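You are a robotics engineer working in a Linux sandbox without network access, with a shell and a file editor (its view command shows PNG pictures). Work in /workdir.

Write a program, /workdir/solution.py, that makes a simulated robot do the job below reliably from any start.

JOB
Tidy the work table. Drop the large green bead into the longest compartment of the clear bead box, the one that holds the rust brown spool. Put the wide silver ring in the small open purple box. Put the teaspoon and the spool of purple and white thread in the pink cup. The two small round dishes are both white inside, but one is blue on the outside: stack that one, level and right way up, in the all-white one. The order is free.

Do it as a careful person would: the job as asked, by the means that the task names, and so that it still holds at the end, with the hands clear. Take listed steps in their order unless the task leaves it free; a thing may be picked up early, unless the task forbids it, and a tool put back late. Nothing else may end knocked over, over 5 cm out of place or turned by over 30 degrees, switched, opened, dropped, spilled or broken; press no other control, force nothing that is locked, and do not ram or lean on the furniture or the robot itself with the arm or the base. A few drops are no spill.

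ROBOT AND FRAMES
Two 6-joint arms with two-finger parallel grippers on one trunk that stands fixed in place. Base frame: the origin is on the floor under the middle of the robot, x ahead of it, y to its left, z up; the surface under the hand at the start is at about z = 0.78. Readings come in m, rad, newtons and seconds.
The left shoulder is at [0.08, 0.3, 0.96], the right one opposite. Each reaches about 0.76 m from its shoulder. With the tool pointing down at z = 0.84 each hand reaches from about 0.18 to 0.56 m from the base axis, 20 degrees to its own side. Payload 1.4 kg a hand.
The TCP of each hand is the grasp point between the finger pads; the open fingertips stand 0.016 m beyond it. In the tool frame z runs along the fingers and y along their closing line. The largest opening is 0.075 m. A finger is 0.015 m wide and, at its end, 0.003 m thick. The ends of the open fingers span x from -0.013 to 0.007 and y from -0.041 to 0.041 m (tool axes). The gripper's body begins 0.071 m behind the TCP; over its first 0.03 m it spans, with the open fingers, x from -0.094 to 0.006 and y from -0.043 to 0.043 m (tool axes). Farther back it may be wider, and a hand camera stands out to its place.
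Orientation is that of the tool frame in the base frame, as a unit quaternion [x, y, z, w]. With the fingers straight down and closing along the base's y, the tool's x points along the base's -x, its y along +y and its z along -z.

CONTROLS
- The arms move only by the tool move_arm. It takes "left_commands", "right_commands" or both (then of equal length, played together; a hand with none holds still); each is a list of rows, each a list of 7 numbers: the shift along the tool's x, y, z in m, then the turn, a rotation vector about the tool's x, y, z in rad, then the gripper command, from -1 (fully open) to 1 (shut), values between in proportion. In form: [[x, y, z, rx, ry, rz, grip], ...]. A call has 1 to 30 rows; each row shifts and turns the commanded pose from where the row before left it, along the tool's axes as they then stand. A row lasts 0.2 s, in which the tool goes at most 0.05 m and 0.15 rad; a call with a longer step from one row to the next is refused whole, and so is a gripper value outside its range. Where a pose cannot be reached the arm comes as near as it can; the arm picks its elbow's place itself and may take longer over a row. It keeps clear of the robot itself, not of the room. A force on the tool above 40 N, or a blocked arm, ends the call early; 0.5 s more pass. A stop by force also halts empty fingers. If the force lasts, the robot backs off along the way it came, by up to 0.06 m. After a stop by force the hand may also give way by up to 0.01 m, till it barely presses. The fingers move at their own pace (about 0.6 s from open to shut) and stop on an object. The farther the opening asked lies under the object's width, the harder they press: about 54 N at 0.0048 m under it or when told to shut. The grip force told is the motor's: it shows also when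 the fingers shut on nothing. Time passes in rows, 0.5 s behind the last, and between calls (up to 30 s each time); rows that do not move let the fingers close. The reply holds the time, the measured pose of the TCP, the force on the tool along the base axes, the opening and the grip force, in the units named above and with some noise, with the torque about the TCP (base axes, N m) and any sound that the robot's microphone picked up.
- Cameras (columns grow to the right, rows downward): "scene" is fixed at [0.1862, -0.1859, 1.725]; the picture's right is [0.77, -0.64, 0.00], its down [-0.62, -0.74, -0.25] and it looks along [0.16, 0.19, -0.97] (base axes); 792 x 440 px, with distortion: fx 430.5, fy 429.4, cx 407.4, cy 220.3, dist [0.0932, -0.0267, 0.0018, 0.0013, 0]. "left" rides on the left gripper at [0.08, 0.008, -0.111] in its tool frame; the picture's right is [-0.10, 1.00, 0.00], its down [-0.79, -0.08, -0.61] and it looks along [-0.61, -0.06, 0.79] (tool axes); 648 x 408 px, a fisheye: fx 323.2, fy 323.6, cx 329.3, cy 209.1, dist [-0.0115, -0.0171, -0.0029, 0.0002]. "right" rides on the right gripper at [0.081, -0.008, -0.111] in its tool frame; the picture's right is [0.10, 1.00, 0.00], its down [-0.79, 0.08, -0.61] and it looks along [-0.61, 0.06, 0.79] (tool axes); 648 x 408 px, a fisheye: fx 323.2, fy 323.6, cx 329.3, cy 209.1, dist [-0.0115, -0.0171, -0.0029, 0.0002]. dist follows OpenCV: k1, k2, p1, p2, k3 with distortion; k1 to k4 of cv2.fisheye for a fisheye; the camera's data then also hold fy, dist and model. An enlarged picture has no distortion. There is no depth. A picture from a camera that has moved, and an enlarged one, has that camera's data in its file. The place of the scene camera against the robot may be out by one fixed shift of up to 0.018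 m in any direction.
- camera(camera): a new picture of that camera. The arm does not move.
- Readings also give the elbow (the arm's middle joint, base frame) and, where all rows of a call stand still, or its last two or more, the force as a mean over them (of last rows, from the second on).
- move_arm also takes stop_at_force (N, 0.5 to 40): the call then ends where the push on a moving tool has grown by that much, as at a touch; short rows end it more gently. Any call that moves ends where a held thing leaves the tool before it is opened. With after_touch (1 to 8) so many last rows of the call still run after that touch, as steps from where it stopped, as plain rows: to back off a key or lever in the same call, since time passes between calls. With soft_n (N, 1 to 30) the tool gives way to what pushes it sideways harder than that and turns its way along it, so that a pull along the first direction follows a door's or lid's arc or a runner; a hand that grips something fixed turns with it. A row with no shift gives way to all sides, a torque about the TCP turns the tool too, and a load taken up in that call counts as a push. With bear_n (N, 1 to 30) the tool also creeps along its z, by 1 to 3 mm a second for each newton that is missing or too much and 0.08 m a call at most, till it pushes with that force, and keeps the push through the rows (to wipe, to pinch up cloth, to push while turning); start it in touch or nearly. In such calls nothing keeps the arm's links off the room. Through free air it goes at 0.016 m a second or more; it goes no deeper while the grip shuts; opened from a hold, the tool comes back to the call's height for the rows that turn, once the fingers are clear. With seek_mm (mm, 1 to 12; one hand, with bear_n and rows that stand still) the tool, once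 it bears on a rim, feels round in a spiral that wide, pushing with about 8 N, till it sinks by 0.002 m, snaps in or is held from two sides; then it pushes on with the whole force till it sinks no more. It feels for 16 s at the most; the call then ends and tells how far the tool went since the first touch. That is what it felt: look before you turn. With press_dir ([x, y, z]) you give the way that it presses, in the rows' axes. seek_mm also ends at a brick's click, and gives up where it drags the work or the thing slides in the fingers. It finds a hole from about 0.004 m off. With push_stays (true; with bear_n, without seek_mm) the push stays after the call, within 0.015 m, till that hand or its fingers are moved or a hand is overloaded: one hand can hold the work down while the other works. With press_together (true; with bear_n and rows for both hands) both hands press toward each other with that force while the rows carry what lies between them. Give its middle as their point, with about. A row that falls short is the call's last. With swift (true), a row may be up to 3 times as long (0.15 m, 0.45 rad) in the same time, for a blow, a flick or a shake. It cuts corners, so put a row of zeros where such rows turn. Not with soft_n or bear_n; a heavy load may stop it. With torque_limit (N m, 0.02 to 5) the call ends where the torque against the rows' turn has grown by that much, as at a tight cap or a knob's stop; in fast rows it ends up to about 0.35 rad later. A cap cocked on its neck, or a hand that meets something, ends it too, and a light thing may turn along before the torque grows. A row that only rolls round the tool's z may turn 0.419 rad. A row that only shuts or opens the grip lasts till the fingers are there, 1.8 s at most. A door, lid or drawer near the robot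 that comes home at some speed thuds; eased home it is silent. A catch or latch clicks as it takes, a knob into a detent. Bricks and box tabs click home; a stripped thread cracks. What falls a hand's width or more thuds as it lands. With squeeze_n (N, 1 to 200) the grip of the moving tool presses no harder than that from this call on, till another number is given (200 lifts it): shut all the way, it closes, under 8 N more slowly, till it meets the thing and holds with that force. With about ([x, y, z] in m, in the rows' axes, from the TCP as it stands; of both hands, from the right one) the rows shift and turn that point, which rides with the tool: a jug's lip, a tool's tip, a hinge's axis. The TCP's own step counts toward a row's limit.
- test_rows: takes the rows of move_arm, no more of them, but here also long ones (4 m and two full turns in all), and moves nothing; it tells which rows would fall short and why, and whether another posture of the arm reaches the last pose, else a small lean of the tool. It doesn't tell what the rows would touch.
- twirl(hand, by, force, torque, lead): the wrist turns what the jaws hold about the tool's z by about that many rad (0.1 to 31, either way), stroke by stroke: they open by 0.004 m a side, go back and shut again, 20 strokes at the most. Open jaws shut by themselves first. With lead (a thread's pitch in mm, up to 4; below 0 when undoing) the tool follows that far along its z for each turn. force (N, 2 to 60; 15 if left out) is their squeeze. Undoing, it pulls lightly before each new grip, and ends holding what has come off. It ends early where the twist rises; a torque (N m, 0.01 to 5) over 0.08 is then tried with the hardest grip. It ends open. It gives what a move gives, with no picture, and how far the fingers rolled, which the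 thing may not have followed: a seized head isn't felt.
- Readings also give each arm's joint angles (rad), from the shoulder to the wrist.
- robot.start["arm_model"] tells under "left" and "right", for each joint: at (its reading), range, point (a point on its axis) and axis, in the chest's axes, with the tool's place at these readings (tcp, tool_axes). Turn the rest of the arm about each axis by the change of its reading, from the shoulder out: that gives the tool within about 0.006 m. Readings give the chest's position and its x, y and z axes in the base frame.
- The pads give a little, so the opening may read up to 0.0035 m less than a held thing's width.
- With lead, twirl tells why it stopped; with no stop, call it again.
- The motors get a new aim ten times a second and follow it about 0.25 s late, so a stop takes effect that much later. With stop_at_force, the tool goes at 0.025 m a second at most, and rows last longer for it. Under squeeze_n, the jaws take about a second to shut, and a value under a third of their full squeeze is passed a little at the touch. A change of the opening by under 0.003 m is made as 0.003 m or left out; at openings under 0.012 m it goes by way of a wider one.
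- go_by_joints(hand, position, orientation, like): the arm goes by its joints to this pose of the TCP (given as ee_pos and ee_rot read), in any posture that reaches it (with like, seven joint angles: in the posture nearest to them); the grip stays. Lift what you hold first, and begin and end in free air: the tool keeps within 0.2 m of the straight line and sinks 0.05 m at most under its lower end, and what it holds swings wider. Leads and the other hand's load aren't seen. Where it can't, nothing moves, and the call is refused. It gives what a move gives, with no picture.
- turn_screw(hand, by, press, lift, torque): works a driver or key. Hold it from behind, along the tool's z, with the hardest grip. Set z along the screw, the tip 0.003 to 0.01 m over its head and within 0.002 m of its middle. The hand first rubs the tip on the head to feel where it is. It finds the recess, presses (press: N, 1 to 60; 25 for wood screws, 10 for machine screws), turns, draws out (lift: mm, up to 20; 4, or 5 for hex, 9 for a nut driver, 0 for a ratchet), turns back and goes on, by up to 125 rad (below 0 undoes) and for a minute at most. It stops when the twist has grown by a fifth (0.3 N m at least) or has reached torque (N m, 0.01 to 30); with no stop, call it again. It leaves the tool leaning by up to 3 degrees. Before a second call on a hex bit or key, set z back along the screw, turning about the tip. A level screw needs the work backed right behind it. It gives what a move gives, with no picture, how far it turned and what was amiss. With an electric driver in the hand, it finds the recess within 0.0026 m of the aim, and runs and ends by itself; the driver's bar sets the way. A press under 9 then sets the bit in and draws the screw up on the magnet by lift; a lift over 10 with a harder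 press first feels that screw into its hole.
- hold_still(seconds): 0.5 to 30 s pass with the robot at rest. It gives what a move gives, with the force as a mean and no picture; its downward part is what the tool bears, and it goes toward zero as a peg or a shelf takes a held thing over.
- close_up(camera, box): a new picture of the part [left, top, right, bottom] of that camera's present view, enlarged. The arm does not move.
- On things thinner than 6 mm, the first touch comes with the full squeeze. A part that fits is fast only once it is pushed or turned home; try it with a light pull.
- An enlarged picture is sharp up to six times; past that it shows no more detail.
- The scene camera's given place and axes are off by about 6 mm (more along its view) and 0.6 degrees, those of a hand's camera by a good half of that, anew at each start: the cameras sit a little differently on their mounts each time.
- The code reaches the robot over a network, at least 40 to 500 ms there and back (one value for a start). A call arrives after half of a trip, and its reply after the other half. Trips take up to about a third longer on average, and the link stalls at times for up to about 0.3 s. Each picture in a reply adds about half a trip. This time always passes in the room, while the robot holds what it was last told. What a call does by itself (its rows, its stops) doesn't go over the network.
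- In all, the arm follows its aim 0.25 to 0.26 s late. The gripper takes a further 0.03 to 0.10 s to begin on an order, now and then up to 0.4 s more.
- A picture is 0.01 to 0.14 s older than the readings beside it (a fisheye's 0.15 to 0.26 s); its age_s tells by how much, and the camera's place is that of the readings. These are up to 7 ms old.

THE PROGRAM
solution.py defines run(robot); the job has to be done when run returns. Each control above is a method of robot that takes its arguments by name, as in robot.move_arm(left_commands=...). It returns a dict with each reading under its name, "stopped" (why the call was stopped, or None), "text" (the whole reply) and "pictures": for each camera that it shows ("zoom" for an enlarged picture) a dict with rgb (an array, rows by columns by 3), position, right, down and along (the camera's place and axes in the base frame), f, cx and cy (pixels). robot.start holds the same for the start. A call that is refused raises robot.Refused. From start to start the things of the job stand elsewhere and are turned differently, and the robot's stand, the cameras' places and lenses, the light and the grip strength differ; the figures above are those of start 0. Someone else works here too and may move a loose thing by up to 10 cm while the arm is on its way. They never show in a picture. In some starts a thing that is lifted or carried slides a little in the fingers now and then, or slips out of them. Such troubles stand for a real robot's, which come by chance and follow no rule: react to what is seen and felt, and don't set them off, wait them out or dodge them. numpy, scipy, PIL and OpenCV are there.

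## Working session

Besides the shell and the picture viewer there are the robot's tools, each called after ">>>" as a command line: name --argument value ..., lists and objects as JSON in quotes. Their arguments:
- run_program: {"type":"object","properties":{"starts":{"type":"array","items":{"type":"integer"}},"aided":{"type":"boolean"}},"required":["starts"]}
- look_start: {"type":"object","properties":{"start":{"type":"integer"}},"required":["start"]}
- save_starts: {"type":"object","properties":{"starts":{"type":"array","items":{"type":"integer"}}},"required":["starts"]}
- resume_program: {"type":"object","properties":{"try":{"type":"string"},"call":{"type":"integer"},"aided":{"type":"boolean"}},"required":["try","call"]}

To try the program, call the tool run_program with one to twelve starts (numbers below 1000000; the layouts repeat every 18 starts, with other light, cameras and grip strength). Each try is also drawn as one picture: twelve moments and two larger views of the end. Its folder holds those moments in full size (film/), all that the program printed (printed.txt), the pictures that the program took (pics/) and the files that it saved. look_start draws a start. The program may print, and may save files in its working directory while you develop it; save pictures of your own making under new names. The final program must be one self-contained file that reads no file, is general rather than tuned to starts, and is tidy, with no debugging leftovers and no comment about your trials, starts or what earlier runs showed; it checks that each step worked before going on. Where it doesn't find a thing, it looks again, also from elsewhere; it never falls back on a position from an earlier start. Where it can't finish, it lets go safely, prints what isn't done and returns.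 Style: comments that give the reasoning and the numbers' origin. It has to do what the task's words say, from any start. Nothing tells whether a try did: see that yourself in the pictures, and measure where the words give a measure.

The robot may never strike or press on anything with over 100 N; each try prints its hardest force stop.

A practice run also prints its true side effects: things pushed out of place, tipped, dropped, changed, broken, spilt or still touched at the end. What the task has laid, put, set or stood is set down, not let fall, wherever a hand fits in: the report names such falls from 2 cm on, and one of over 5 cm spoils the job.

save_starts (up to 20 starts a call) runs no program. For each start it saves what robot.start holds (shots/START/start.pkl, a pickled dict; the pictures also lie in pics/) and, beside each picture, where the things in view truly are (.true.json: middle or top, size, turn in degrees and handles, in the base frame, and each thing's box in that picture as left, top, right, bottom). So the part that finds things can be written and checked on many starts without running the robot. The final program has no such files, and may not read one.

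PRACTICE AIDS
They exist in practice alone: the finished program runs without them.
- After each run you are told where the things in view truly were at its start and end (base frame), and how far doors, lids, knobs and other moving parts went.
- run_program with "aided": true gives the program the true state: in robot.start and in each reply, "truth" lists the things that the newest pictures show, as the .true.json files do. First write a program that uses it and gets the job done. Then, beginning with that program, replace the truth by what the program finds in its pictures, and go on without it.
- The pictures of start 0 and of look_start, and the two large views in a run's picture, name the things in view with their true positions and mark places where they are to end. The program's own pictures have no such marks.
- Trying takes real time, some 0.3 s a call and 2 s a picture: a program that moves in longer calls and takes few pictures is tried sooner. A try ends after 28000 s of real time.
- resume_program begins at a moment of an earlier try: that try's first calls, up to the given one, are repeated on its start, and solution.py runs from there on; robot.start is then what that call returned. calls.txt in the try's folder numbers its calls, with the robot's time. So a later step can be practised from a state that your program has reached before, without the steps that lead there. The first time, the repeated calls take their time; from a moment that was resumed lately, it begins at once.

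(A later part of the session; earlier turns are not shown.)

```bash
cd /workdir && wc -l src/*.py && cat src/a_base.py
```

```text
   348 src/a_base.py
   339 src/b_view.py
   327 src/c_things.py
   351 src/d_bench.py
   415 src/e_jobs.py
   216 src/f_work.py
    84 src/k0.py
  2080 total
"""Tidy the bead table with two arms and their hand cameras.

The arms' readings are off by several degrees, so the program first looks at the
table from a number of postures and works out the joints' true zeros from the
grain of the wood. The same pictures show where the things stand. Each thing is
then looked at again from close by before it is taken, and so is its goal before
it is let go; what has moved or slipped meanwhile is found and taken anew.

Lengths are in metres, angles in radians, places in the base frame. A pose is a
pair (TCP, tool axes as columns). Sizes of things were measured in pictures.
"""
import contextlib
import itertools

import cv2
import numpy as np
from scipy.ndimage import distance_transform_edt, map_coordinates
from scipy.optimize import least_squares, minimize
from scipy.spatial import ConvexHull
from scipy.spatial.distance import cdist
from scipy.spatial.transform import Rotation

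TABLE = 0.78                        # the table top, as the task gives it
MAT = TABLE + 0.004                 # the top of the knitted mat on it
UP = np.array([0.0, 0.0, 1.0])
DOWN_AXES = np.diag([-1.0, 1.0, -1.0])   # fingers down, camera toward the robot
FULL_OPENING = 0.075
TIP = 0.016                         # the fingertips stand this far beyond the TCP
rad = np.radians


class Setback(Exception):
    """A step did not work out; it is begun again after a fresh look."""


# ------------------------------------------------------------------ geometry

def unit(v):
    return v / np.linalg.norm(v, axis=-1, keepdims=True)


def wrap(angle):
    return (angle + np.pi) % (2 * np.pi) - np.pi


def turn(vector):
    return Rotation.from_rotvec(vector).as_matrix()


def turn_between(a, b):
    """Rotation vector, in the base frame, that takes the axes a to the axes b."""
    return Rotation.from_matrix(b @ np.swapaxes(a, -1, -2)).as_rotvec()


def heading_of(v):
    return np.arctan2(v[..., 1], v[..., 0])


def level(heading):
    """The level unit vector with this heading."""
    return np.stack([np.cos(heading), np.sin(heading), np.zeros_like(heading)], -1)


def tool_axes(heading, tilt=0.0, roll=0.0):
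    """Fingers leaning by tilt from straight down toward heading. With no roll they
    close level and the camera is on the side away from heading: low for a tilt
    above zero, high for one below."""
    angles = np.stack(np.broadcast_arrays(heading, -np.asarray(tilt), -np.asarray(roll)), -1)
    return Rotation.from_euler("ZYZ", angles).as_matrix() @ DOWN_AXES


def apply(axes, v):
    return np.einsum("...ij,...j->...i", axes, v)


def grid(*ranges):
    """Every combination of the given values, one array for each range."""
    return [g.ravel() for g in np.meshgrid(*ranges, indexing="ij")]


class Kinematics:
    """One arm in closed form: a turn about the vertical, three parallel pitch
    joints, then yaw and roll about one point. Works on whole arrays of postures."""

    JOINTS = [0, 1, 3, 4, 5, 6]     # the third of the seven readings is no joint

    def __init__(self, model, chest, sign):
        points = np.array(model["point"])[self.JOINTS] + chest
        at = np.array(model["at"])[self.JOINTS]
        roll_axis = unit(np.array(model["axis"][6]))
        base, shoulder, elbow, wrist, yaw_point, roll_point = points
        hub = roll_point + roll_axis * ((yaw_point - roll_point) @ roll_axis)
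        self.sign = sign            # the right arm (-1) mirrors the left (+1)
        self.limits = np.array(model["range"])[self.JOINTS]
        self.base = np.array([base[0], base[1], shoulder[2]])
        self.neck, self.upper, self.fore, self.link = (
            np.linalg.norm(b - a) for a, b in
            ((self.base, shoulder), (shoulder, elbow), (elbow, wrist), (wrist, hub)))
        self.bend = at[1] + at[2] - np.arccos((wrist - elbow)[2] / self.fore)
        self.hub_to_tcp = np.array(model["tool_axes"]) @ (model["tcp"] + chest - hub)
        self.shift = np.zeros(3)    # where the whole arm truly stands, less where it is said to

    def chain(self, q):
        """Elbow, wrist, the hub of yaw and roll, TCP and tool axes at the angles q."""
        q = np.moveaxis(q, -1, 0)
        azimuth, pitch = -self.sign * q[0], q[1] + q[2] + q[3]
        out = level(azimuth)

        def limb(length, angle):
            return length * (np.sin(angle)[..., None] * out + np.cos(angle)[..., None] * UP)

        elbow = self.base + self.shift + self.neck * out + limb(self.upper, q[1])
        wrist = elbow + limb(self.fore, q[1] + q[2] - self.bend)
        hub = wrist + limb(self.link, pitch)
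        hand = np.stack([pitch - np.pi, self.sign * (q[4] - np.pi / 2), self.sign * q[5]], -1)
        axes = turn(azimuth[..., None] * UP) @ Rotation.from_euler("YXZ", hand).as_matrix() @ DOWN_AXES
        return elbow, wrist, hub, hub + axes @ self.hub_to_tcp, axes

    def pose(self, q):
        return self.chain(q)[3:]

    def solve(self, tcp, axes):
        """The angles for a pose, elbow up; NaN where it is out of reach."""
        hub = tcp - axes @ self.hub_to_tcp - self.base - self.shift
        azimuth = heading_of(hub)
        m = turn(-azimuth[..., None] * UP) @ axes @ DOWN_AXES
        pitch = np.arctan2(m[..., 0, 2], m[..., 2, 2]) + np.pi
        yaw = -np.arcsin(np.clip(m[..., 1, 2], -1, 1))
        roll = np.arctan2(m[..., 1, 0], m[..., 1, 1])
        out = np.hypot(hub[..., 0], hub[..., 1]) - self.neck - self.link * np.sin(pitch)
        up = hub[..., 2] - self.link * np.cos(pitch)
        cos = (out ** 2 + up ** 2 - self.upper ** 2 - self.fore ** 2) / (2 * self.upper * self.fore)
        fold = np.where(np.abs(cos) < 1, np.arccos(np.clip(cos, -1, 1)), np.nan)
        lift = np.arctan2(out, up) - np.arctan2(self.fore * np.sin(fold), self.upper + self.fore * cos)
        elbow = fold + self.bend
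        return np.stack([-self.sign * azimuth, lift, elbow, wrap(pitch - lift - elbow),
                         np.pi / 2 + self.sign * yaw, self.sign * roll], -1)

    def slack(self, q):
        """How far the nearest joint is from its end. An elbow 0.35 rad from straight counts
        as one, since the hand is slow to settle there and lies far from where it is read."""
        room = np.minimum(q - self.limits[:, 0], self.limits[:, 1] - q).min(-1)
        return np.nan_to_num(np.minimum(room, (q[..., 2] - self.bend - 0.35) / 2), nan=-1.0)


# A finger in tool axes, as sections (z, least x, thickness): its edge on the
# camera's side runs straight at x = FINGER_FRONT, the other slants at 45 degrees.
FINGER = np.array([[TIP, -0.006, 0.003], [-0.013, -0.033, 0.007],
                   [-0.035, -0.053, 0.015], [-0.060, -0.097, 0.025]])
FINGER_FRONT = 0.006
# The rest of the hand as balls (x, y, z, radius): the rail, the motor, the camera.
HAND_BALLS = np.array(
    [[x, y, -0.076, 0.016] for x in (-0.082, -0.057, -0.033, -0.008) for y in (-0.03, 0.0, 0.03)]
    + [[-0.044, 0.0, z, 0.032] for z in (-0.105, -0.135)]
    + [[-0.084, 0.0, -0.1, 0.016], [0.02, 0.0, -0.122, 0.012], [0.05, 0.0, -0.122, 0.012],
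       [0.087, 0.0, -0.12, 0.026]])


def finger_points(opening, side, depths):
    """Points round one finger's sections at these depths (tool axes)."""
    back = np.interp(-depths, -FINGER[:, 0], FINGER[:, 1])
    thick = np.interp(-depths, -FINGER[:, 0], FINGER[:, 2])
    return np.concatenate([
        np.stack([back + (FINGER_FRONT - back) * a, side * (opening / 2 + thick * b), depths], -1)
        for a in (0.0, 0.33, 0.67, 1.0) for b in (0.0, 1.0)])


def finger_slices(opening):
    depths = np.linspace(TIP, -0.062, 9)
    return [finger_points(opening, side, depths[k:k + 2]) for side in (-1, 1) for k in range(8)]


# ------------------------------------------------------------------ moving

# How far each joint trails its command while it turns, measured on slow moves; the
# shoulder's figure is for each metre of reach, since its friction grows with its load.
TRAILING = np.array([0.0035, 0.029, 0.006, 0.006, 0.0055, 0.005])
STILL = np.zeros(6)


class Arm:
    """One arm. Poses given to it and read from it are true ones: the readings
    with the joints' zero errors taken out."""

    def __init__(self, robot, name, readings):
        self.robot, self.name, self.readings = robot, name, readings
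        self.sign = 1 if name == "left" else -1
        self.kin = Kinematics(robot.start["arm_model"][name],
                              np.array(robot.start["chest position"]), self.sign)
        self.offsets = np.zeros(6)  # true angles less read angles, on the whole
        self.play = np.zeros(6)     # what bending and backlash add to that just now
        self.grain = None           # the map of the table that tells the play
        self.mount = np.zeros(6)    # the camera's turn and shift on its mount, tool axes
        self.wood = None            # the table's colour in this hand's camera
        self.aim = self.read_angles  # where the joints are meant to be, as read
        self.sag = np.zeros(6)      # by how much the command has to lead them, friction apart
        self.command = self.aim     # the angles of the pose that was last commanded
        self.asked_opening = FULL_OPENING
        self.held = None            # the thing in the fingers, posed in tool axes
        self.taken_at = None        # the pose in which it was taken, and how it was held then
        self.way_back = []          # while the hand is down among things: the TCPs it came by
        self.ahead = []             # the postures that it is about to go through
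        self.shunned = []           # postures to which no way was found

    @property
    def zeros(self):
        return self.offsets + self.play

    @property
    def read_angles(self):
        return np.array(self.readings[self.name + "_joint angles"])[Kinematics.JOINTS]

    @property
    def angles(self):
        return self.read_angles + self.zeros

    @property
    def intended(self):
        return self.aim + self.zeros

    @property
    def pose(self):
        return self.kin.pose(self.angles)

    @property
    def miss(self):
        """From the TCP to where it is meant to be."""
        return self.kin.pose(self.intended)[0] - self.pose[0]

    @property
    def opening(self):
        return self.readings[self.name + "_opening"]

    def carried(self):
        return self.held.out_of(*self.pose)

    def slack(self, q):
        return np.minimum(self.kin.slack(q), self.kin.slack(q - self.zeros))

    def shuns(self, postures):
        return (cdist(postures, np.reshape(self.shunned, (-1, 6)), "chebyshev") < 0.2).any(1)

    def rows(self, tcps, axes):
        """Rows that lead the commanded pose through these poses."""
        tcp, tool = self.kin.pose(self.command)
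        tcps, axes = np.vstack([tcp, tcps]), np.concatenate([tool[None], axes])
        return (np.stack([np.diff(tcps, axis=0), turn_between(axes[:-1], axes[1:])], 1) @ axes[:-1]).reshape(-1, 6)

    def commands(self, rows):
        grip = float(np.clip(1 - 2 * self.asked_opening / FULL_OPENING, -1, 1))
        return {self.name + "_commands": [[*map(float, row), grip] for row in rows]}

    def allows(self, postures):
        """Whether the robot would go through these true postures; it has its own idea of keeping clear of itself."""
        rows = self.rows(*self.kin.pose(postures - self.zeros + self.sag))
        try:
            return "fall short" not in self.robot.test_rows(**self.commands(rows))["text"]
        except self.robot.Refused:
            return False

    def send(self, rows, **options):
        """Play rows; a stop or a row that falls short is a setback."""
        for first in range(0, len(rows), 30):
            try:
                reply = self.robot.move_arm(**self.commands(rows[first:first + 30]), **options)
            except self.robot.Refused as refusal:
                raise Setback(f"the {self.name} arm refused a move: {refusal}") from None
            self.readings.update(reply)
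            if reply["stopped"] or "out of reach" in reply["text"]:
                self.aim = self.command = self.read_angles      # the robot goes on from where the arm is
                raise Setback(f"the {self.name} arm was stopped: {reply['stopped'] or 'out of reach'}")

    def follow(self, path, speed=0.2, push=0.03):
        """Go through a row of true postures. The command leads each joint by its sag, and by
        its friction the way it has to turn. What is then missing is added to the sag, but
        push at most, since each millimetre of it presses a newton on anything in the way."""
        path = path - self.zeros
        last_leg = path[-1] - (self.read_angles if len(path) < 12 else path[-10])
        friction = TRAILING * [1, np.hypot(*(self.kin.pose(path[-1])[0] - self.kin.base)[:2]), 1, 1, 1, 1]
        trail = friction * np.clip(last_leg / 0.004, -1, 1)
        commanded = np.vstack([self.command, path + self.sag + trail])
        self.send([*self.rows(*paced(*self.kin.pose(commanded), speed)), STILL])    # the still row lets the arm arrive
        self.aim, self.command = path[-1], commanded[-1]
        missing = self.aim - self.read_angles
        # A joint that was not asked to turn tells of its sag only if friction cannot explain the miss.
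        unexplained = missing + trail - np.clip(missing + trail, -friction, friction)
        change = 0.8 * np.where(np.abs(last_leg) > 0.004, missing, unexplained)
        size = np.linalg.norm(self.kin.pose(self.aim + change)[0] - self.kin.pose(self.aim)[0])
        self.sag = self.sag + change * min(1, push / (size + 1e-9))

    def slide(self, tcp, axes=None, speed=0.06, push=0.008):
        """Go straight to a nearby pose."""
        start, start_axes = self.kin.pose(self.intended)
        swing = np.zeros(3) if axes is None else turn_between(start_axes, axes)
        part = np.linspace(0, 1, int(max(np.linalg.norm(tcp - start) / 0.01, np.linalg.norm(swing) / 0.05)) + 2)[:, None]
        path = self.kin.solve(start + part * (tcp - start), turn(part * swing) @ start_axes)
        if self.slack(path[1:]).min() < min(-0.03, self.slack(self.intended)):
            raise Setback(f"the {self.name} arm cannot reach along its way")
        self.follow(path, speed, push)

    def advance(self, tcp, axes, speed=0.05):
        """Go on to a pose down among the things. Friction leaves the TCP up to 5 mm off, which is
        made good; False if it stays farther off, since then something is in the way."""
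        self.way_back.append(self.kin.pose(self.intended)[0])
        self.slide(tcp, axes, speed, 0.004)
        for _ in range(2):
            if 0.002 < np.linalg.norm(self.miss) < 0.009:
                self.follow(self.intended[None], push=0.003)
        return np.linalg.norm(self.miss) < 0.007

    def come_out(self):
        while self.way_back:
            self.slide(self.way_back[-1])
            self.way_back.pop()

    def set_opening(self, opening, squeeze=200):
        self.asked_opening = opening
        self.send([STILL], squeeze_n=squeeze)

    def look(self):
        """A picture, placed by the table's grain. If that is not found in it, the hand may not yet have been at rest."""
        for pause in ([], [STILL] * 4):
            self.send(pause)
            view = View(self, self.robot.camera(camera=self.name)["pictures"][self.name])
            if self.grain is None or self.grain.locate(view):
                break
        self.play = view.play
        return view


def paced(tcps, axes, speed):
    """One pose for each row of a move at about speed (m/s) from the first of these poses through the rest."""
    shifts, turns = np.diff(tcps, axis=0), turn_between(axes[:-1], axes[1:])
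    # A row lasts 0.2 s and may turn by 0.15 rad; slow moves turn slowly too.
    cost = np.maximum(np.linalg.norm(shifts, axis=1) / (0.2 * speed), np.linalg.norm(turns, axis=1) / min(0.14, speed))
    marks = np.concatenate([[0], np.cumsum(cost + 1e-9)])
    steps = np.ones(int(np.ceil(marks[-1])) + (marks[-1] > 2))
    if marks[-1] > 2:               # half steps at both ends keep the soft arm from swinging
        steps[[0, -1]] = 0.5
    at = np.interp(np.cumsum(steps) / steps.sum() * marks[-1], marks, np.arange(len(marks)))
    k = np.minimum(at.astype(int), len(shifts) - 1)
    return tcps[k] + (at - k)[:, None] * shifts[k], turn((at - k)[:, None] * turns[k]) @ axes[k]


def joint_path(start, end):
    return np.linspace(start, end, int(np.abs(end - start).max() / 0.03) + 2)
```

```bash
cd /workdir && cat src/d_bench.py
```

```text
# ------------------------------------------------------------------ the bench

# Poses of the left hand as (x, y, z, heading, tilt, roll), in degrees; the right hand takes
# their mirror images. They show the whole reach and turn every joint, 0.18 m over the table.
SURVEY = [(0.40, 0.30, 0.97, 0, 0, 0), (0.42, 0.30, 0.96, 90, 0, 0), (0.29, 0.30, 0.99, 0, 0, 0),
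          (0.45, 0.32, 1.02, 10, 20, 0), (0.56, 0.17, 1.02, -10, 35, 0), (0.60, 0.13, 1.00, -20, 40, 90),
          (0.45, 0.10, 1.00, -25, 20, 0), (0.50, 0.08, 1.00, -25, 25, -90), (0.42, 0.14, 0.98, -100, 22, 0),
          (0.38, 0.28, 0.96, -110, 0, 0), (0.27, 0.12, 0.99, -25, 0, 0)]
PARKED = (0.25, 0.52, 0.98, 40, 0, 0)
# The beam that carries the arms, their feet and the camera's pole, with the margin that the robot keeps.
TRUNK = blocks(([-0.2, -0.44, 0.7], [0.16, 0.44, 0.885]), ([0.0, -0.04, 0.8], [0.13, 0.04, 1.8]),
               *[([-0.02, y - 0.06, 0.8], [0.13, y + 0.06, 1.0]) for y in (-0.3, 0.3)])
CAMERA_SEAT = np.array([0.08, 0.0, -0.111])
VOXEL, CLUTTER_HEIGHT = 0.01, 0.13
STRAYING = 0.125                    # a thing may be moved by 0.1 m, and its place is not known exactly


def posture(arm, x, y, z, heading, tilt, roll):
    """The true angles at which the arm reads this pose, mirrored for the right arm."""
    axes = tool_axes(rad(arm.sign * heading), rad(tilt), rad(arm.sign * roll))
    return arm.kin.solve(np.array([x, arm.sign * y, z]) + arm.kin.shift, axes) + arm.zeros


def in_base(tcps, axes, points):
    """Points given in tool axes, for each of many poses."""
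    return tcps[:, None] + points @ np.swapaxes(axes, 1, 2)


def arm_balls(arm, postures):
    """Middles and radii of balls that fill the hand behind its fingers, and the links."""
    elbow, wrist, hub, tcps, axes = arm.kin.chain(postures)
    links = [hub, (hub + wrist) / 2] + [wrist + part * (elbow - wrist) for part in np.linspace(0, 1, 6)]
    return (np.concatenate([in_base(tcps, axes, HAND_BALLS[:, :3]), np.stack(links, 1)], 1),
            np.append(HAND_BALLS[:, 3], [0.045] * len(links)))


def claimed_balls(arm):
    """Balls that fill an arm with its fingers, where it is and where it is about to go."""
    postures = np.array([arm.angles, *arm.ahead[::2]])
    balls, radii = arm_balls(arm, postures)
    fingers = in_base(*arm.kin.pose(postures), np.array([[0.0, 0.0, 0.0], [-0.02, 0.0, -0.04]]))
    return np.concatenate([balls, fingers], 1).reshape(-1, 3), np.tile(np.append(radii, [0.04, 0.05]), len(postures))


def both_fingers(opening):
    depths = np.array([TIP, 0.01, 0.003, -0.005, -0.013, -0.024, -0.035, -0.048, -0.06])
    return np.concatenate([finger_points(opening, side, depths) for side in (-1, 1)])


class Bench:
    """The two arms and what they know of the table."""

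    def __init__(self, robot):
        readings = dict(robot.start)
        self.arms = [Arm(robot, name, readings) for name in ("left", "right")]
        self.things = {}            # what stands on the table, by name
        self.inside = {}            # for each thing that lies in its goal, the goal's name
        self.laid_anew = set()      # the names of those that were taken and laid down again
        self.mat = self.scale = None    # the slabs; the scale is the one under a raised dish
        self.clutter = None         # distance to all else, on a grid
        self.first_views, self.first_things = [], []    # the table as it was found

    def other(self, arm):
        return self.arms[arm is self.arms[0]]

    def besides(self, *names):
        """All known things but these, with what the hands hold."""
        held = [arm.carried() for arm in self.arms if arm.held]
        return [thing for thing in [*self.things.values(), *held] if thing.name not in names]

    def ground(self, points):
        """The height of what a thing would lie on at these points."""
        height = np.full(points.shape[:-1], TABLE)
        for slab in filter(None, (self.mat, self.scale)):
            height[slab.beside(points) < 0] = slab.middle[2]
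        return height

    def surely_table(self, points):
        """Whether points lie between the mat and the things as they first stood. The table's
        edges are hard to tell from the wooden floor, but they cannot run there."""
        corners = self.mat.middle + block_edges(0, [*self.mat.half, 0]) @ self.mat.axes.T
        edges = ConvexHull(np.concatenate([corners, *[thing.at(thing.shape.points) for thing in self.first_things]])[:, :2]).equations
        return (points[..., :2] @ edges[:, :2].T + edges[:, 2]).max(-1) < 0

    def update(self, thing):
        """Note a thing's new place; what lies in it has gone along."""
        for name, goal in self.inside.items():
            if goal == thing.name:
                self.things[name] = self.things[name].moved(thing.position - self.things[goal].position)
        self.things[thing.name] = thing

    # ---- the first look round

    def survey(self):
        views = []
        for arm in self.arms:
            tcp = arm.pose[0]
            arm.slide(np.array([tcp[0], tcp[1], max(tcp[2], 0.96)]), speed=0.15)
        for arm in self.arms:
            for pose in SURVEY:
                with contextlib.suppress(Setback):      # a view from where it got to serves as well
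                    arm.follow(joint_path(arm.intended, posture(arm, *pose)))
                views.append(arm.look())
            arm.follow(joint_path(arm.intended, posture(arm, *PARKED)))
        if calibrate(self.arms, views) < 300:
            print("Little of the table's grain could be matched; the arms may be some millimetres out.")
        self.take_stock(views)

    def take_stock(self, views):
        self.mat = Slab("mat", views, MAT)
        self.arms[0].grain = self.arms[1].grain = Grain(views, self.mat)
        for name in ("cup", "purple box", "bead box", "bead", "spool"):
            self.search(name, views, FAIR)
        self.tell_dishes_apart(views)
        for name in ("spoon", "ring"):      # bare metal last, when its look-alikes are known
            self.search(name, views, FAIR)
        self.map_clutter(views)
        self.first_views, self.first_things = views, list(self.things.values())
        for view in views:
            view.classes.clear()            # they fill much memory and are seldom needed again

    def search(self, name, views, least, round_about=None):
        """Look in these views for a thing with the least contrast given, all over the
        table or as far as it may have strayed from a point. True if it was found."""
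        low, high = (REACH_LOW, REACH_HIGH) if round_about is None else (round_about[:2] - STRAYING, round_about[:2] + STRAYING)
        for thing in candidates(name, views, low, high, self.ground, self.besides(name)):
            match = thing.contrast * min(1, thing.seen / 0.8)   # a part of a look-alike matches all too easily
            if match > max(least, CERTAIN) or match > least and not self.was_always_there(thing):
                self.update(thing)
                return True
        return False

    def was_always_there(self, thing):
        """Whether the first views show the like of a thing in its place: then it may be a look-alike."""
        views = best_views(thing, self.first_views)
        return judged(thing.moved(0), views, [telling(view, self.first_things) for view in views]).contrast > 0.25

    def tell_dishes_apart(self, views):
        """Find the two white rims, at whatever height, and see which has a blue wall under it."""
        others, rims = self.besides("white dish", "blue dish"), []
        for guess in likely_places(stances("blue dish")[0], views, REACH_LOW, REACH_HIGH, lambda points: TABLE + 0.015, others, 5):
            rim = fit(guess, best_views(guess, views), ANY_WAY[:3], others)
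            if rim.contrast > FAIR and abs(rim.position[2] - TABLE - 0.02) < 0.04:
                rims.append(rim)
        for rim in sorted(rims, key=lambda rim: -rim.contrast)[:2]:
            whole, shares = Thing("white dish", rim.position, rim.axes), np.zeros(2)
            for view in views:
                wall = cv2.erode(whole.silhouette(view, "white") & ~rim.silhouette(view, "white") & view.clear,
                                 np.ones((3, 3), np.uint8))
                shares += (view.colour("navy") * wall).sum(), (view.colour("white") * wall).sum()
            dish = rim if shares[0] > shares[1] else whole
            if dish.name not in self.things:
                if dish.position[2] > TABLE + 0.012 and self.scale is None:
                    self.scale = Slab("black", views, dish.position[2], dish)
                dish.position[2] = self.ground(dish.position)
                self.things[dish.name] = fit(dish, best_views(dish, views), dish.level_ways, others)

    def map_clutter(self, views):
        """Space is free where a view sees through it to the table or to a known thing.
        All other space counts as taken, up to the height of the tallest clutter."""
        level_points = plane_points(REACH_LOW, REACH_HIGH, VOXEL, TABLE)
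        layers = np.arange(0, CLUTTER_HEIGHT + 0.05, VOXEL)
        points = (level_points[:, :, None] + layers[:, None] * UP).reshape(len(level_points), -1, 3)
        free = np.zeros(points.shape[:2])
        for view in views:
            bare = np.maximum(view.colour("wood") + view.colour("mat"), 0)
            for thing in self.things.values():
                for colour in thing.shape.layers:
                    bare = np.maximum(bare, cv2.dilate(thing.silhouette(view, colour), np.ones((7, 7), np.uint8)))
            if self.scale is not None:
                bare = np.maximum(bare, view.covered([self.scale.middle + block_edges(0, [*self.scale.half, 0]) @ self.scale.axes.T]))
            # Closing takes out studs, seams and the fringes between colours.
            bare = cv2.morphologyEx(bare, cv2.MORPH_CLOSE, np.ones((7, 7), np.uint8)) * view.clear
            free += view.sample(bare, points) > 0.7
        free = (free > 0).reshape(*level_points.shape[:2], -1) | (layers > CLUTTER_HEIGHT)
        taken = ~np.maximum.accumulate(free, axis=2)        # nothing floats
        taken[:, :, :2] = False                             # papers and the like are no obstacle to the hand's bulk
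        self.clutter = distance_transform_edt(~taken) * VOXEL - VOXEL / 2

    # ---- keeping clear

    def distance(self, points, skip=()):
        """From points to the nearest thing or clutter; farther than 0.05 m is not told apart."""
        nearest = np.full(points.shape[:-1], 0.1)
        low = points[..., 2] < TABLE + CLUTTER_HEIGHT + 0.07
        points = points[low]
        some = map_coordinates(self.clutter, ((points - [*REACH_LOW, TABLE]) / VOXEL).T, order=1, mode="nearest")
        if self.scale is not None:
            some = np.minimum(some, np.maximum(points[:, 2] - self.scale.middle[2], self.scale.beside(points)))
        for thing in self.things.values():
            if thing.name not in skip:
                near = ((points - thing.middle) ** 2).sum(1) < (thing.shape.radius + 0.07) ** 2
                some[near] = np.minimum(some[near], thing.distance(points[near]))
        nearest[low] = some
        return nearest

    def clearances(self, arm, postures, opening, skip=()):
        """For each posture the room round the fingers (which may touch the table), and round the rest."""
        tcps, axes = arm.kin.pose(postures)
        fingers = self.distance(in_base(tcps, axes, both_fingers(opening)), skip).min(1)
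        balls, radii = arm_balls(arm, postures)
        room = np.minimum(self.distance(balls, skip), balls[..., 2] - TABLE)
        room[:, :len(HAND_BALLS)] = np.minimum(room, TRUNK(balls))[:, :len(HAND_BALLS)]
        theirs, their_radii = claimed_balls(self.other(arm))
        apart = (cdist(balls.reshape(-1, 3), theirs) - their_radii).min(1).reshape(room.shape) - 0.04
        fingers_apart = (cdist(tcps, theirs) - their_radii).min(1) - 0.05
        return fingers, np.minimum((np.minimum(room, apart) - radii).min(1), fingers_apart)

    def load_clearance(self, arm, held, postures, skip=()):
        points = in_base(*arm.kin.pose(postures), held.at(held.shape.points))
        return np.minimum(self.distance(points, skip), points[..., 2] - TABLE).min(1)

    def shortfall(self, arm, path):
        """By how much a path comes nearer to anything than it should."""
        tcps = arm.kin.pose(path)[0]
        # An empty hand passes 0.1 m over the table, and so over whatever may have been moved unseen.
        below = self.load_clearance(arm, arm.held, path) if arm.held else tcps[:, 2] - TIP - TABLE - 0.075
        room = np.array([*self.clearances(arm, path, arm.opening), below])
        # The soft arm cuts corners by a centimetre or two; the ends have the room they have.
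        way = np.cumsum(np.linalg.norm(np.diff(tcps, axis=0, prepend=tcps[:1]), axis=1))
        wanted = np.minimum(0.025, np.minimum(room[:, :1] + 0.2 * way, room[:, -1:] + 0.2 * (way[-1] - way)) - 0.003)
        return max(0.0, (wanted - room).max())

    def travel(self, arm, goal, onward=()):
        """Go to a posture by the lowest way that keeps well clear of everything, provided
        that the robot would also go on through the postures onward. False if there is none."""
        def raised(q, part):        # toward a posture with the hand 0.27 m over the table
            return q + part * (np.array([q[0], 0.35, 1.15, 1.1, q[4], q[5]]) - q)

        def drawn_in(q):            # the same nearer to the shoulder, where it passes the other arm
            return np.array([q[0], -0.1, 1.0, 1.2, np.pi / 2, q[5]])

        arm.come_out()
        start = arm.intended
        ways = [[start, raised(start, first), raised(goal, second), goal] for first, second in
                [(0, 0), (0.2, 0.2), (0.5, 0.1), (0.1, 0.5), (0.5, 0.5), (1, 0.4), (0.4, 1), (1, 1)]]
        ways.append([start, raised(start, 0.6), drawn_in(start), drawn_in(goal), raised(goal, 0.6), goal])
        paths = [np.concatenate([joint_path(a, b) for a, b in zip(stops, stops[1:])]) for stops in ways]
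        for shortfall, k in sorted((self.shortfall(arm, path), k) for k, path in enumerate(paths)):
            marks = paths[k][np.linspace(0, len(paths[k]) - 1, 19).astype(int)]
            if shortfall < 0.015 and arm.allows(np.array([*marks, *onward])):
                arm.follow(paths[k], 0.15 if arm.held else 0.22)
                arm.ahead = list(onward)
                return True
        arm.shunned.append(goal)
        return False

    def park(self, *arms):
        """Take these arms out of the way; the other one goes first if it bars the way."""
        def parked(arm):
            goal = posture(arm, *PARKED)
            return np.abs(arm.intended - goal).max() < 0.05 or self.travel(arm, goal)

        for arm in arms:
            if not (parked(arm) or parked(self.other(arm)) and parked(arm)):
                arm.slide(arm.pose[0] + 0.04 * UP)
                if not parked(arm):
                    raise Setback(f"the {arm.name} arm finds no clear way back")

    # ---- looking again

    def viewpoint(self, arm, point, elevation, not_along=()):
        """Score and posture for a look at a point from about this elevation, past the
        other hand, and from another side than the directions not_along."""
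        heading, tilt, roll, aside, far = grid(
            rad(np.arange(-180, 180, 20)), rad([0, 12, 25, 38, 50]), rad(np.arange(-180, 180, 30)), [-0.4, 0, 0.4], [0.22, 0.3])
        axes = tool_axes(heading, tilt, roll)
        # Some 18 degrees under the picture's top edge the point is clear of the fingers.
        ray = apply(axes, unit(np.stack([np.full_like(aside, -0.33), aside, np.ones_like(aside)], -1)))
        postures = arm.kin.solve(point - far[:, None] * ray - axes @ CAMERA_SEAT, axes)
        score = -10 * np.abs(np.arcsin(-ray[:, 2]) - elevation) - 15 * far - 2 * np.abs(aside)
        for direction in not_along:
            score -= 8 * np.maximum(unit(ray[:, :2]) @ unit(direction[:2] + 1e-9), 0) ** 2
        score -= 0.5 * np.nan_to_num(np.abs(postures - arm.intended)).max(1)
        balls, radii = arm_balls(self.other(arm), self.other(arm).angles[None])
        between = np.clip(ray @ (point - balls[0]).T, 0, far[:, None])
        score -= 10 * (np.linalg.norm(point - between[..., None] * ray[:, None] - balls, axis=-1) < radii + 0.025).any(1)
        best = np.flatnonzero((arm.slack(postures) > 0.12) & ~arm.shuns(postures))
        best = best[np.argsort(-score[best])[:600]]
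        if len(best):
            fingers, rest = self.clearances(arm, postures[best], arm.opening)
            best = best[(fingers > 0.035) & (rest > 0.025) & (arm.kin.pose(postures[best])[0][:, 2] > TABLE + 0.11)]
        return (score[best[0]], postures[best[0]]) if len(best) else (-np.inf, None)

    def look(self, arm):
        """A view without the pixels that the other hand's fingers may hide."""
        view, other = arm.look(), self.other(arm)
        tcp, axes = other.pose
        if np.linalg.norm(tcp - view.position) < 0.4 and view.sees(tcp[None, None]):
            view.clear &= ~view.covered([tcp + part @ axes.T for part in finger_slices(other.opening)])
        return view

    def look_at(self, point, elevation, arms, not_along=()):
        """A view of a point by the better placed of these arms, in a list; empty if none can get there."""
        for _ in range(4):
            plans = [(*self.viewpoint(arm, point, elevation, not_along), arm) for arm in arms]
            _, goal, arm = max(plans, key=lambda plan: plan[0])
            if goal is not None and self.travel(arm, goal):
                return [self.look(arm)]
        return []

    def look_round(self, point, elevations):
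        """Views of a point by the free hands, each from another side. From the second on, yields all so far."""
        views, free = [], [arm for arm in self.arms if not arm.held]
        for elevation in elevations:
            sides = [point - view.position for view in views[-2:] if np.linalg.norm((point - view.position)[:2]) > 0.08]
            views = views + self.look_at(point, elevation, free, sides)
            if len(views) > 1:
                yield views

    def follow_up(self, name, views):
        """Bring a thing's place up to date from fresh views. False if they do not show it."""
        old = self.things[name]
        if name == "bead box":
            # It has no sharp outline: a view or two tell whether it has stayed, but not finely where it is.
            shifts = plane_points((-0.1, -0.1), (0.11, 0.11), 0.02, 0.0).reshape(-1, 3)
            new = best_fit([old.moved(shift) for shift in shifts], views, old.level_ways, self.besides(name))
            return new.contrast > 0.25 and np.linalg.norm(new.position - old.position) < 0.02
        new = fit(old, views, old.level_ways, self.besides(name))
        if new.contrast > FAIR and new.seen > 0.4 and (new.contrast > SURE or apart(old, new) < 0.005):
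            self.update(new)
            return True
        return self.search(name, views, SURE, old.position)

    def notice_changes(self, views):
        """Look about for the nearby things that these views do not show where they were."""
        hidden = {"bead box", *self.inside, self.inside.get("blue dish")}
        for name, thing in list(self.things.items()):
            if name not in hidden and max(view.sharpness(thing.middle) for view in views) > 0.3:
                if judged(thing, views, [telling(view, self.besides(name)) for view in views]).contrast < 0.3:
                    self.search(name, views, CERTAIN, thing.position)

    def find_again(self, name):
        """Look for a thing from above where it was last, then from elsewhere, then all over the table."""
        self.park(*self.arms)
        views = []
        if name in self.things:
            last = self.things[name].middle
            last[2] = self.ground(last)
            for views in self.look_round(last, (1.4, 1.0, 1.0)):
                if (len(views) > 2 or name != "bead box") and self.search(name, views, 0.5, last):
                    return True
        for arm in self.arms:
            if not arm.held:
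                self.park(self.other(arm))
                for pose in SURVEY[2::2]:
                    if self.travel(arm, posture(arm, *pose)):
                        views.append(self.look(arm))
                if views and self.search(name, views, 0.5):
                    return True
        return False
```

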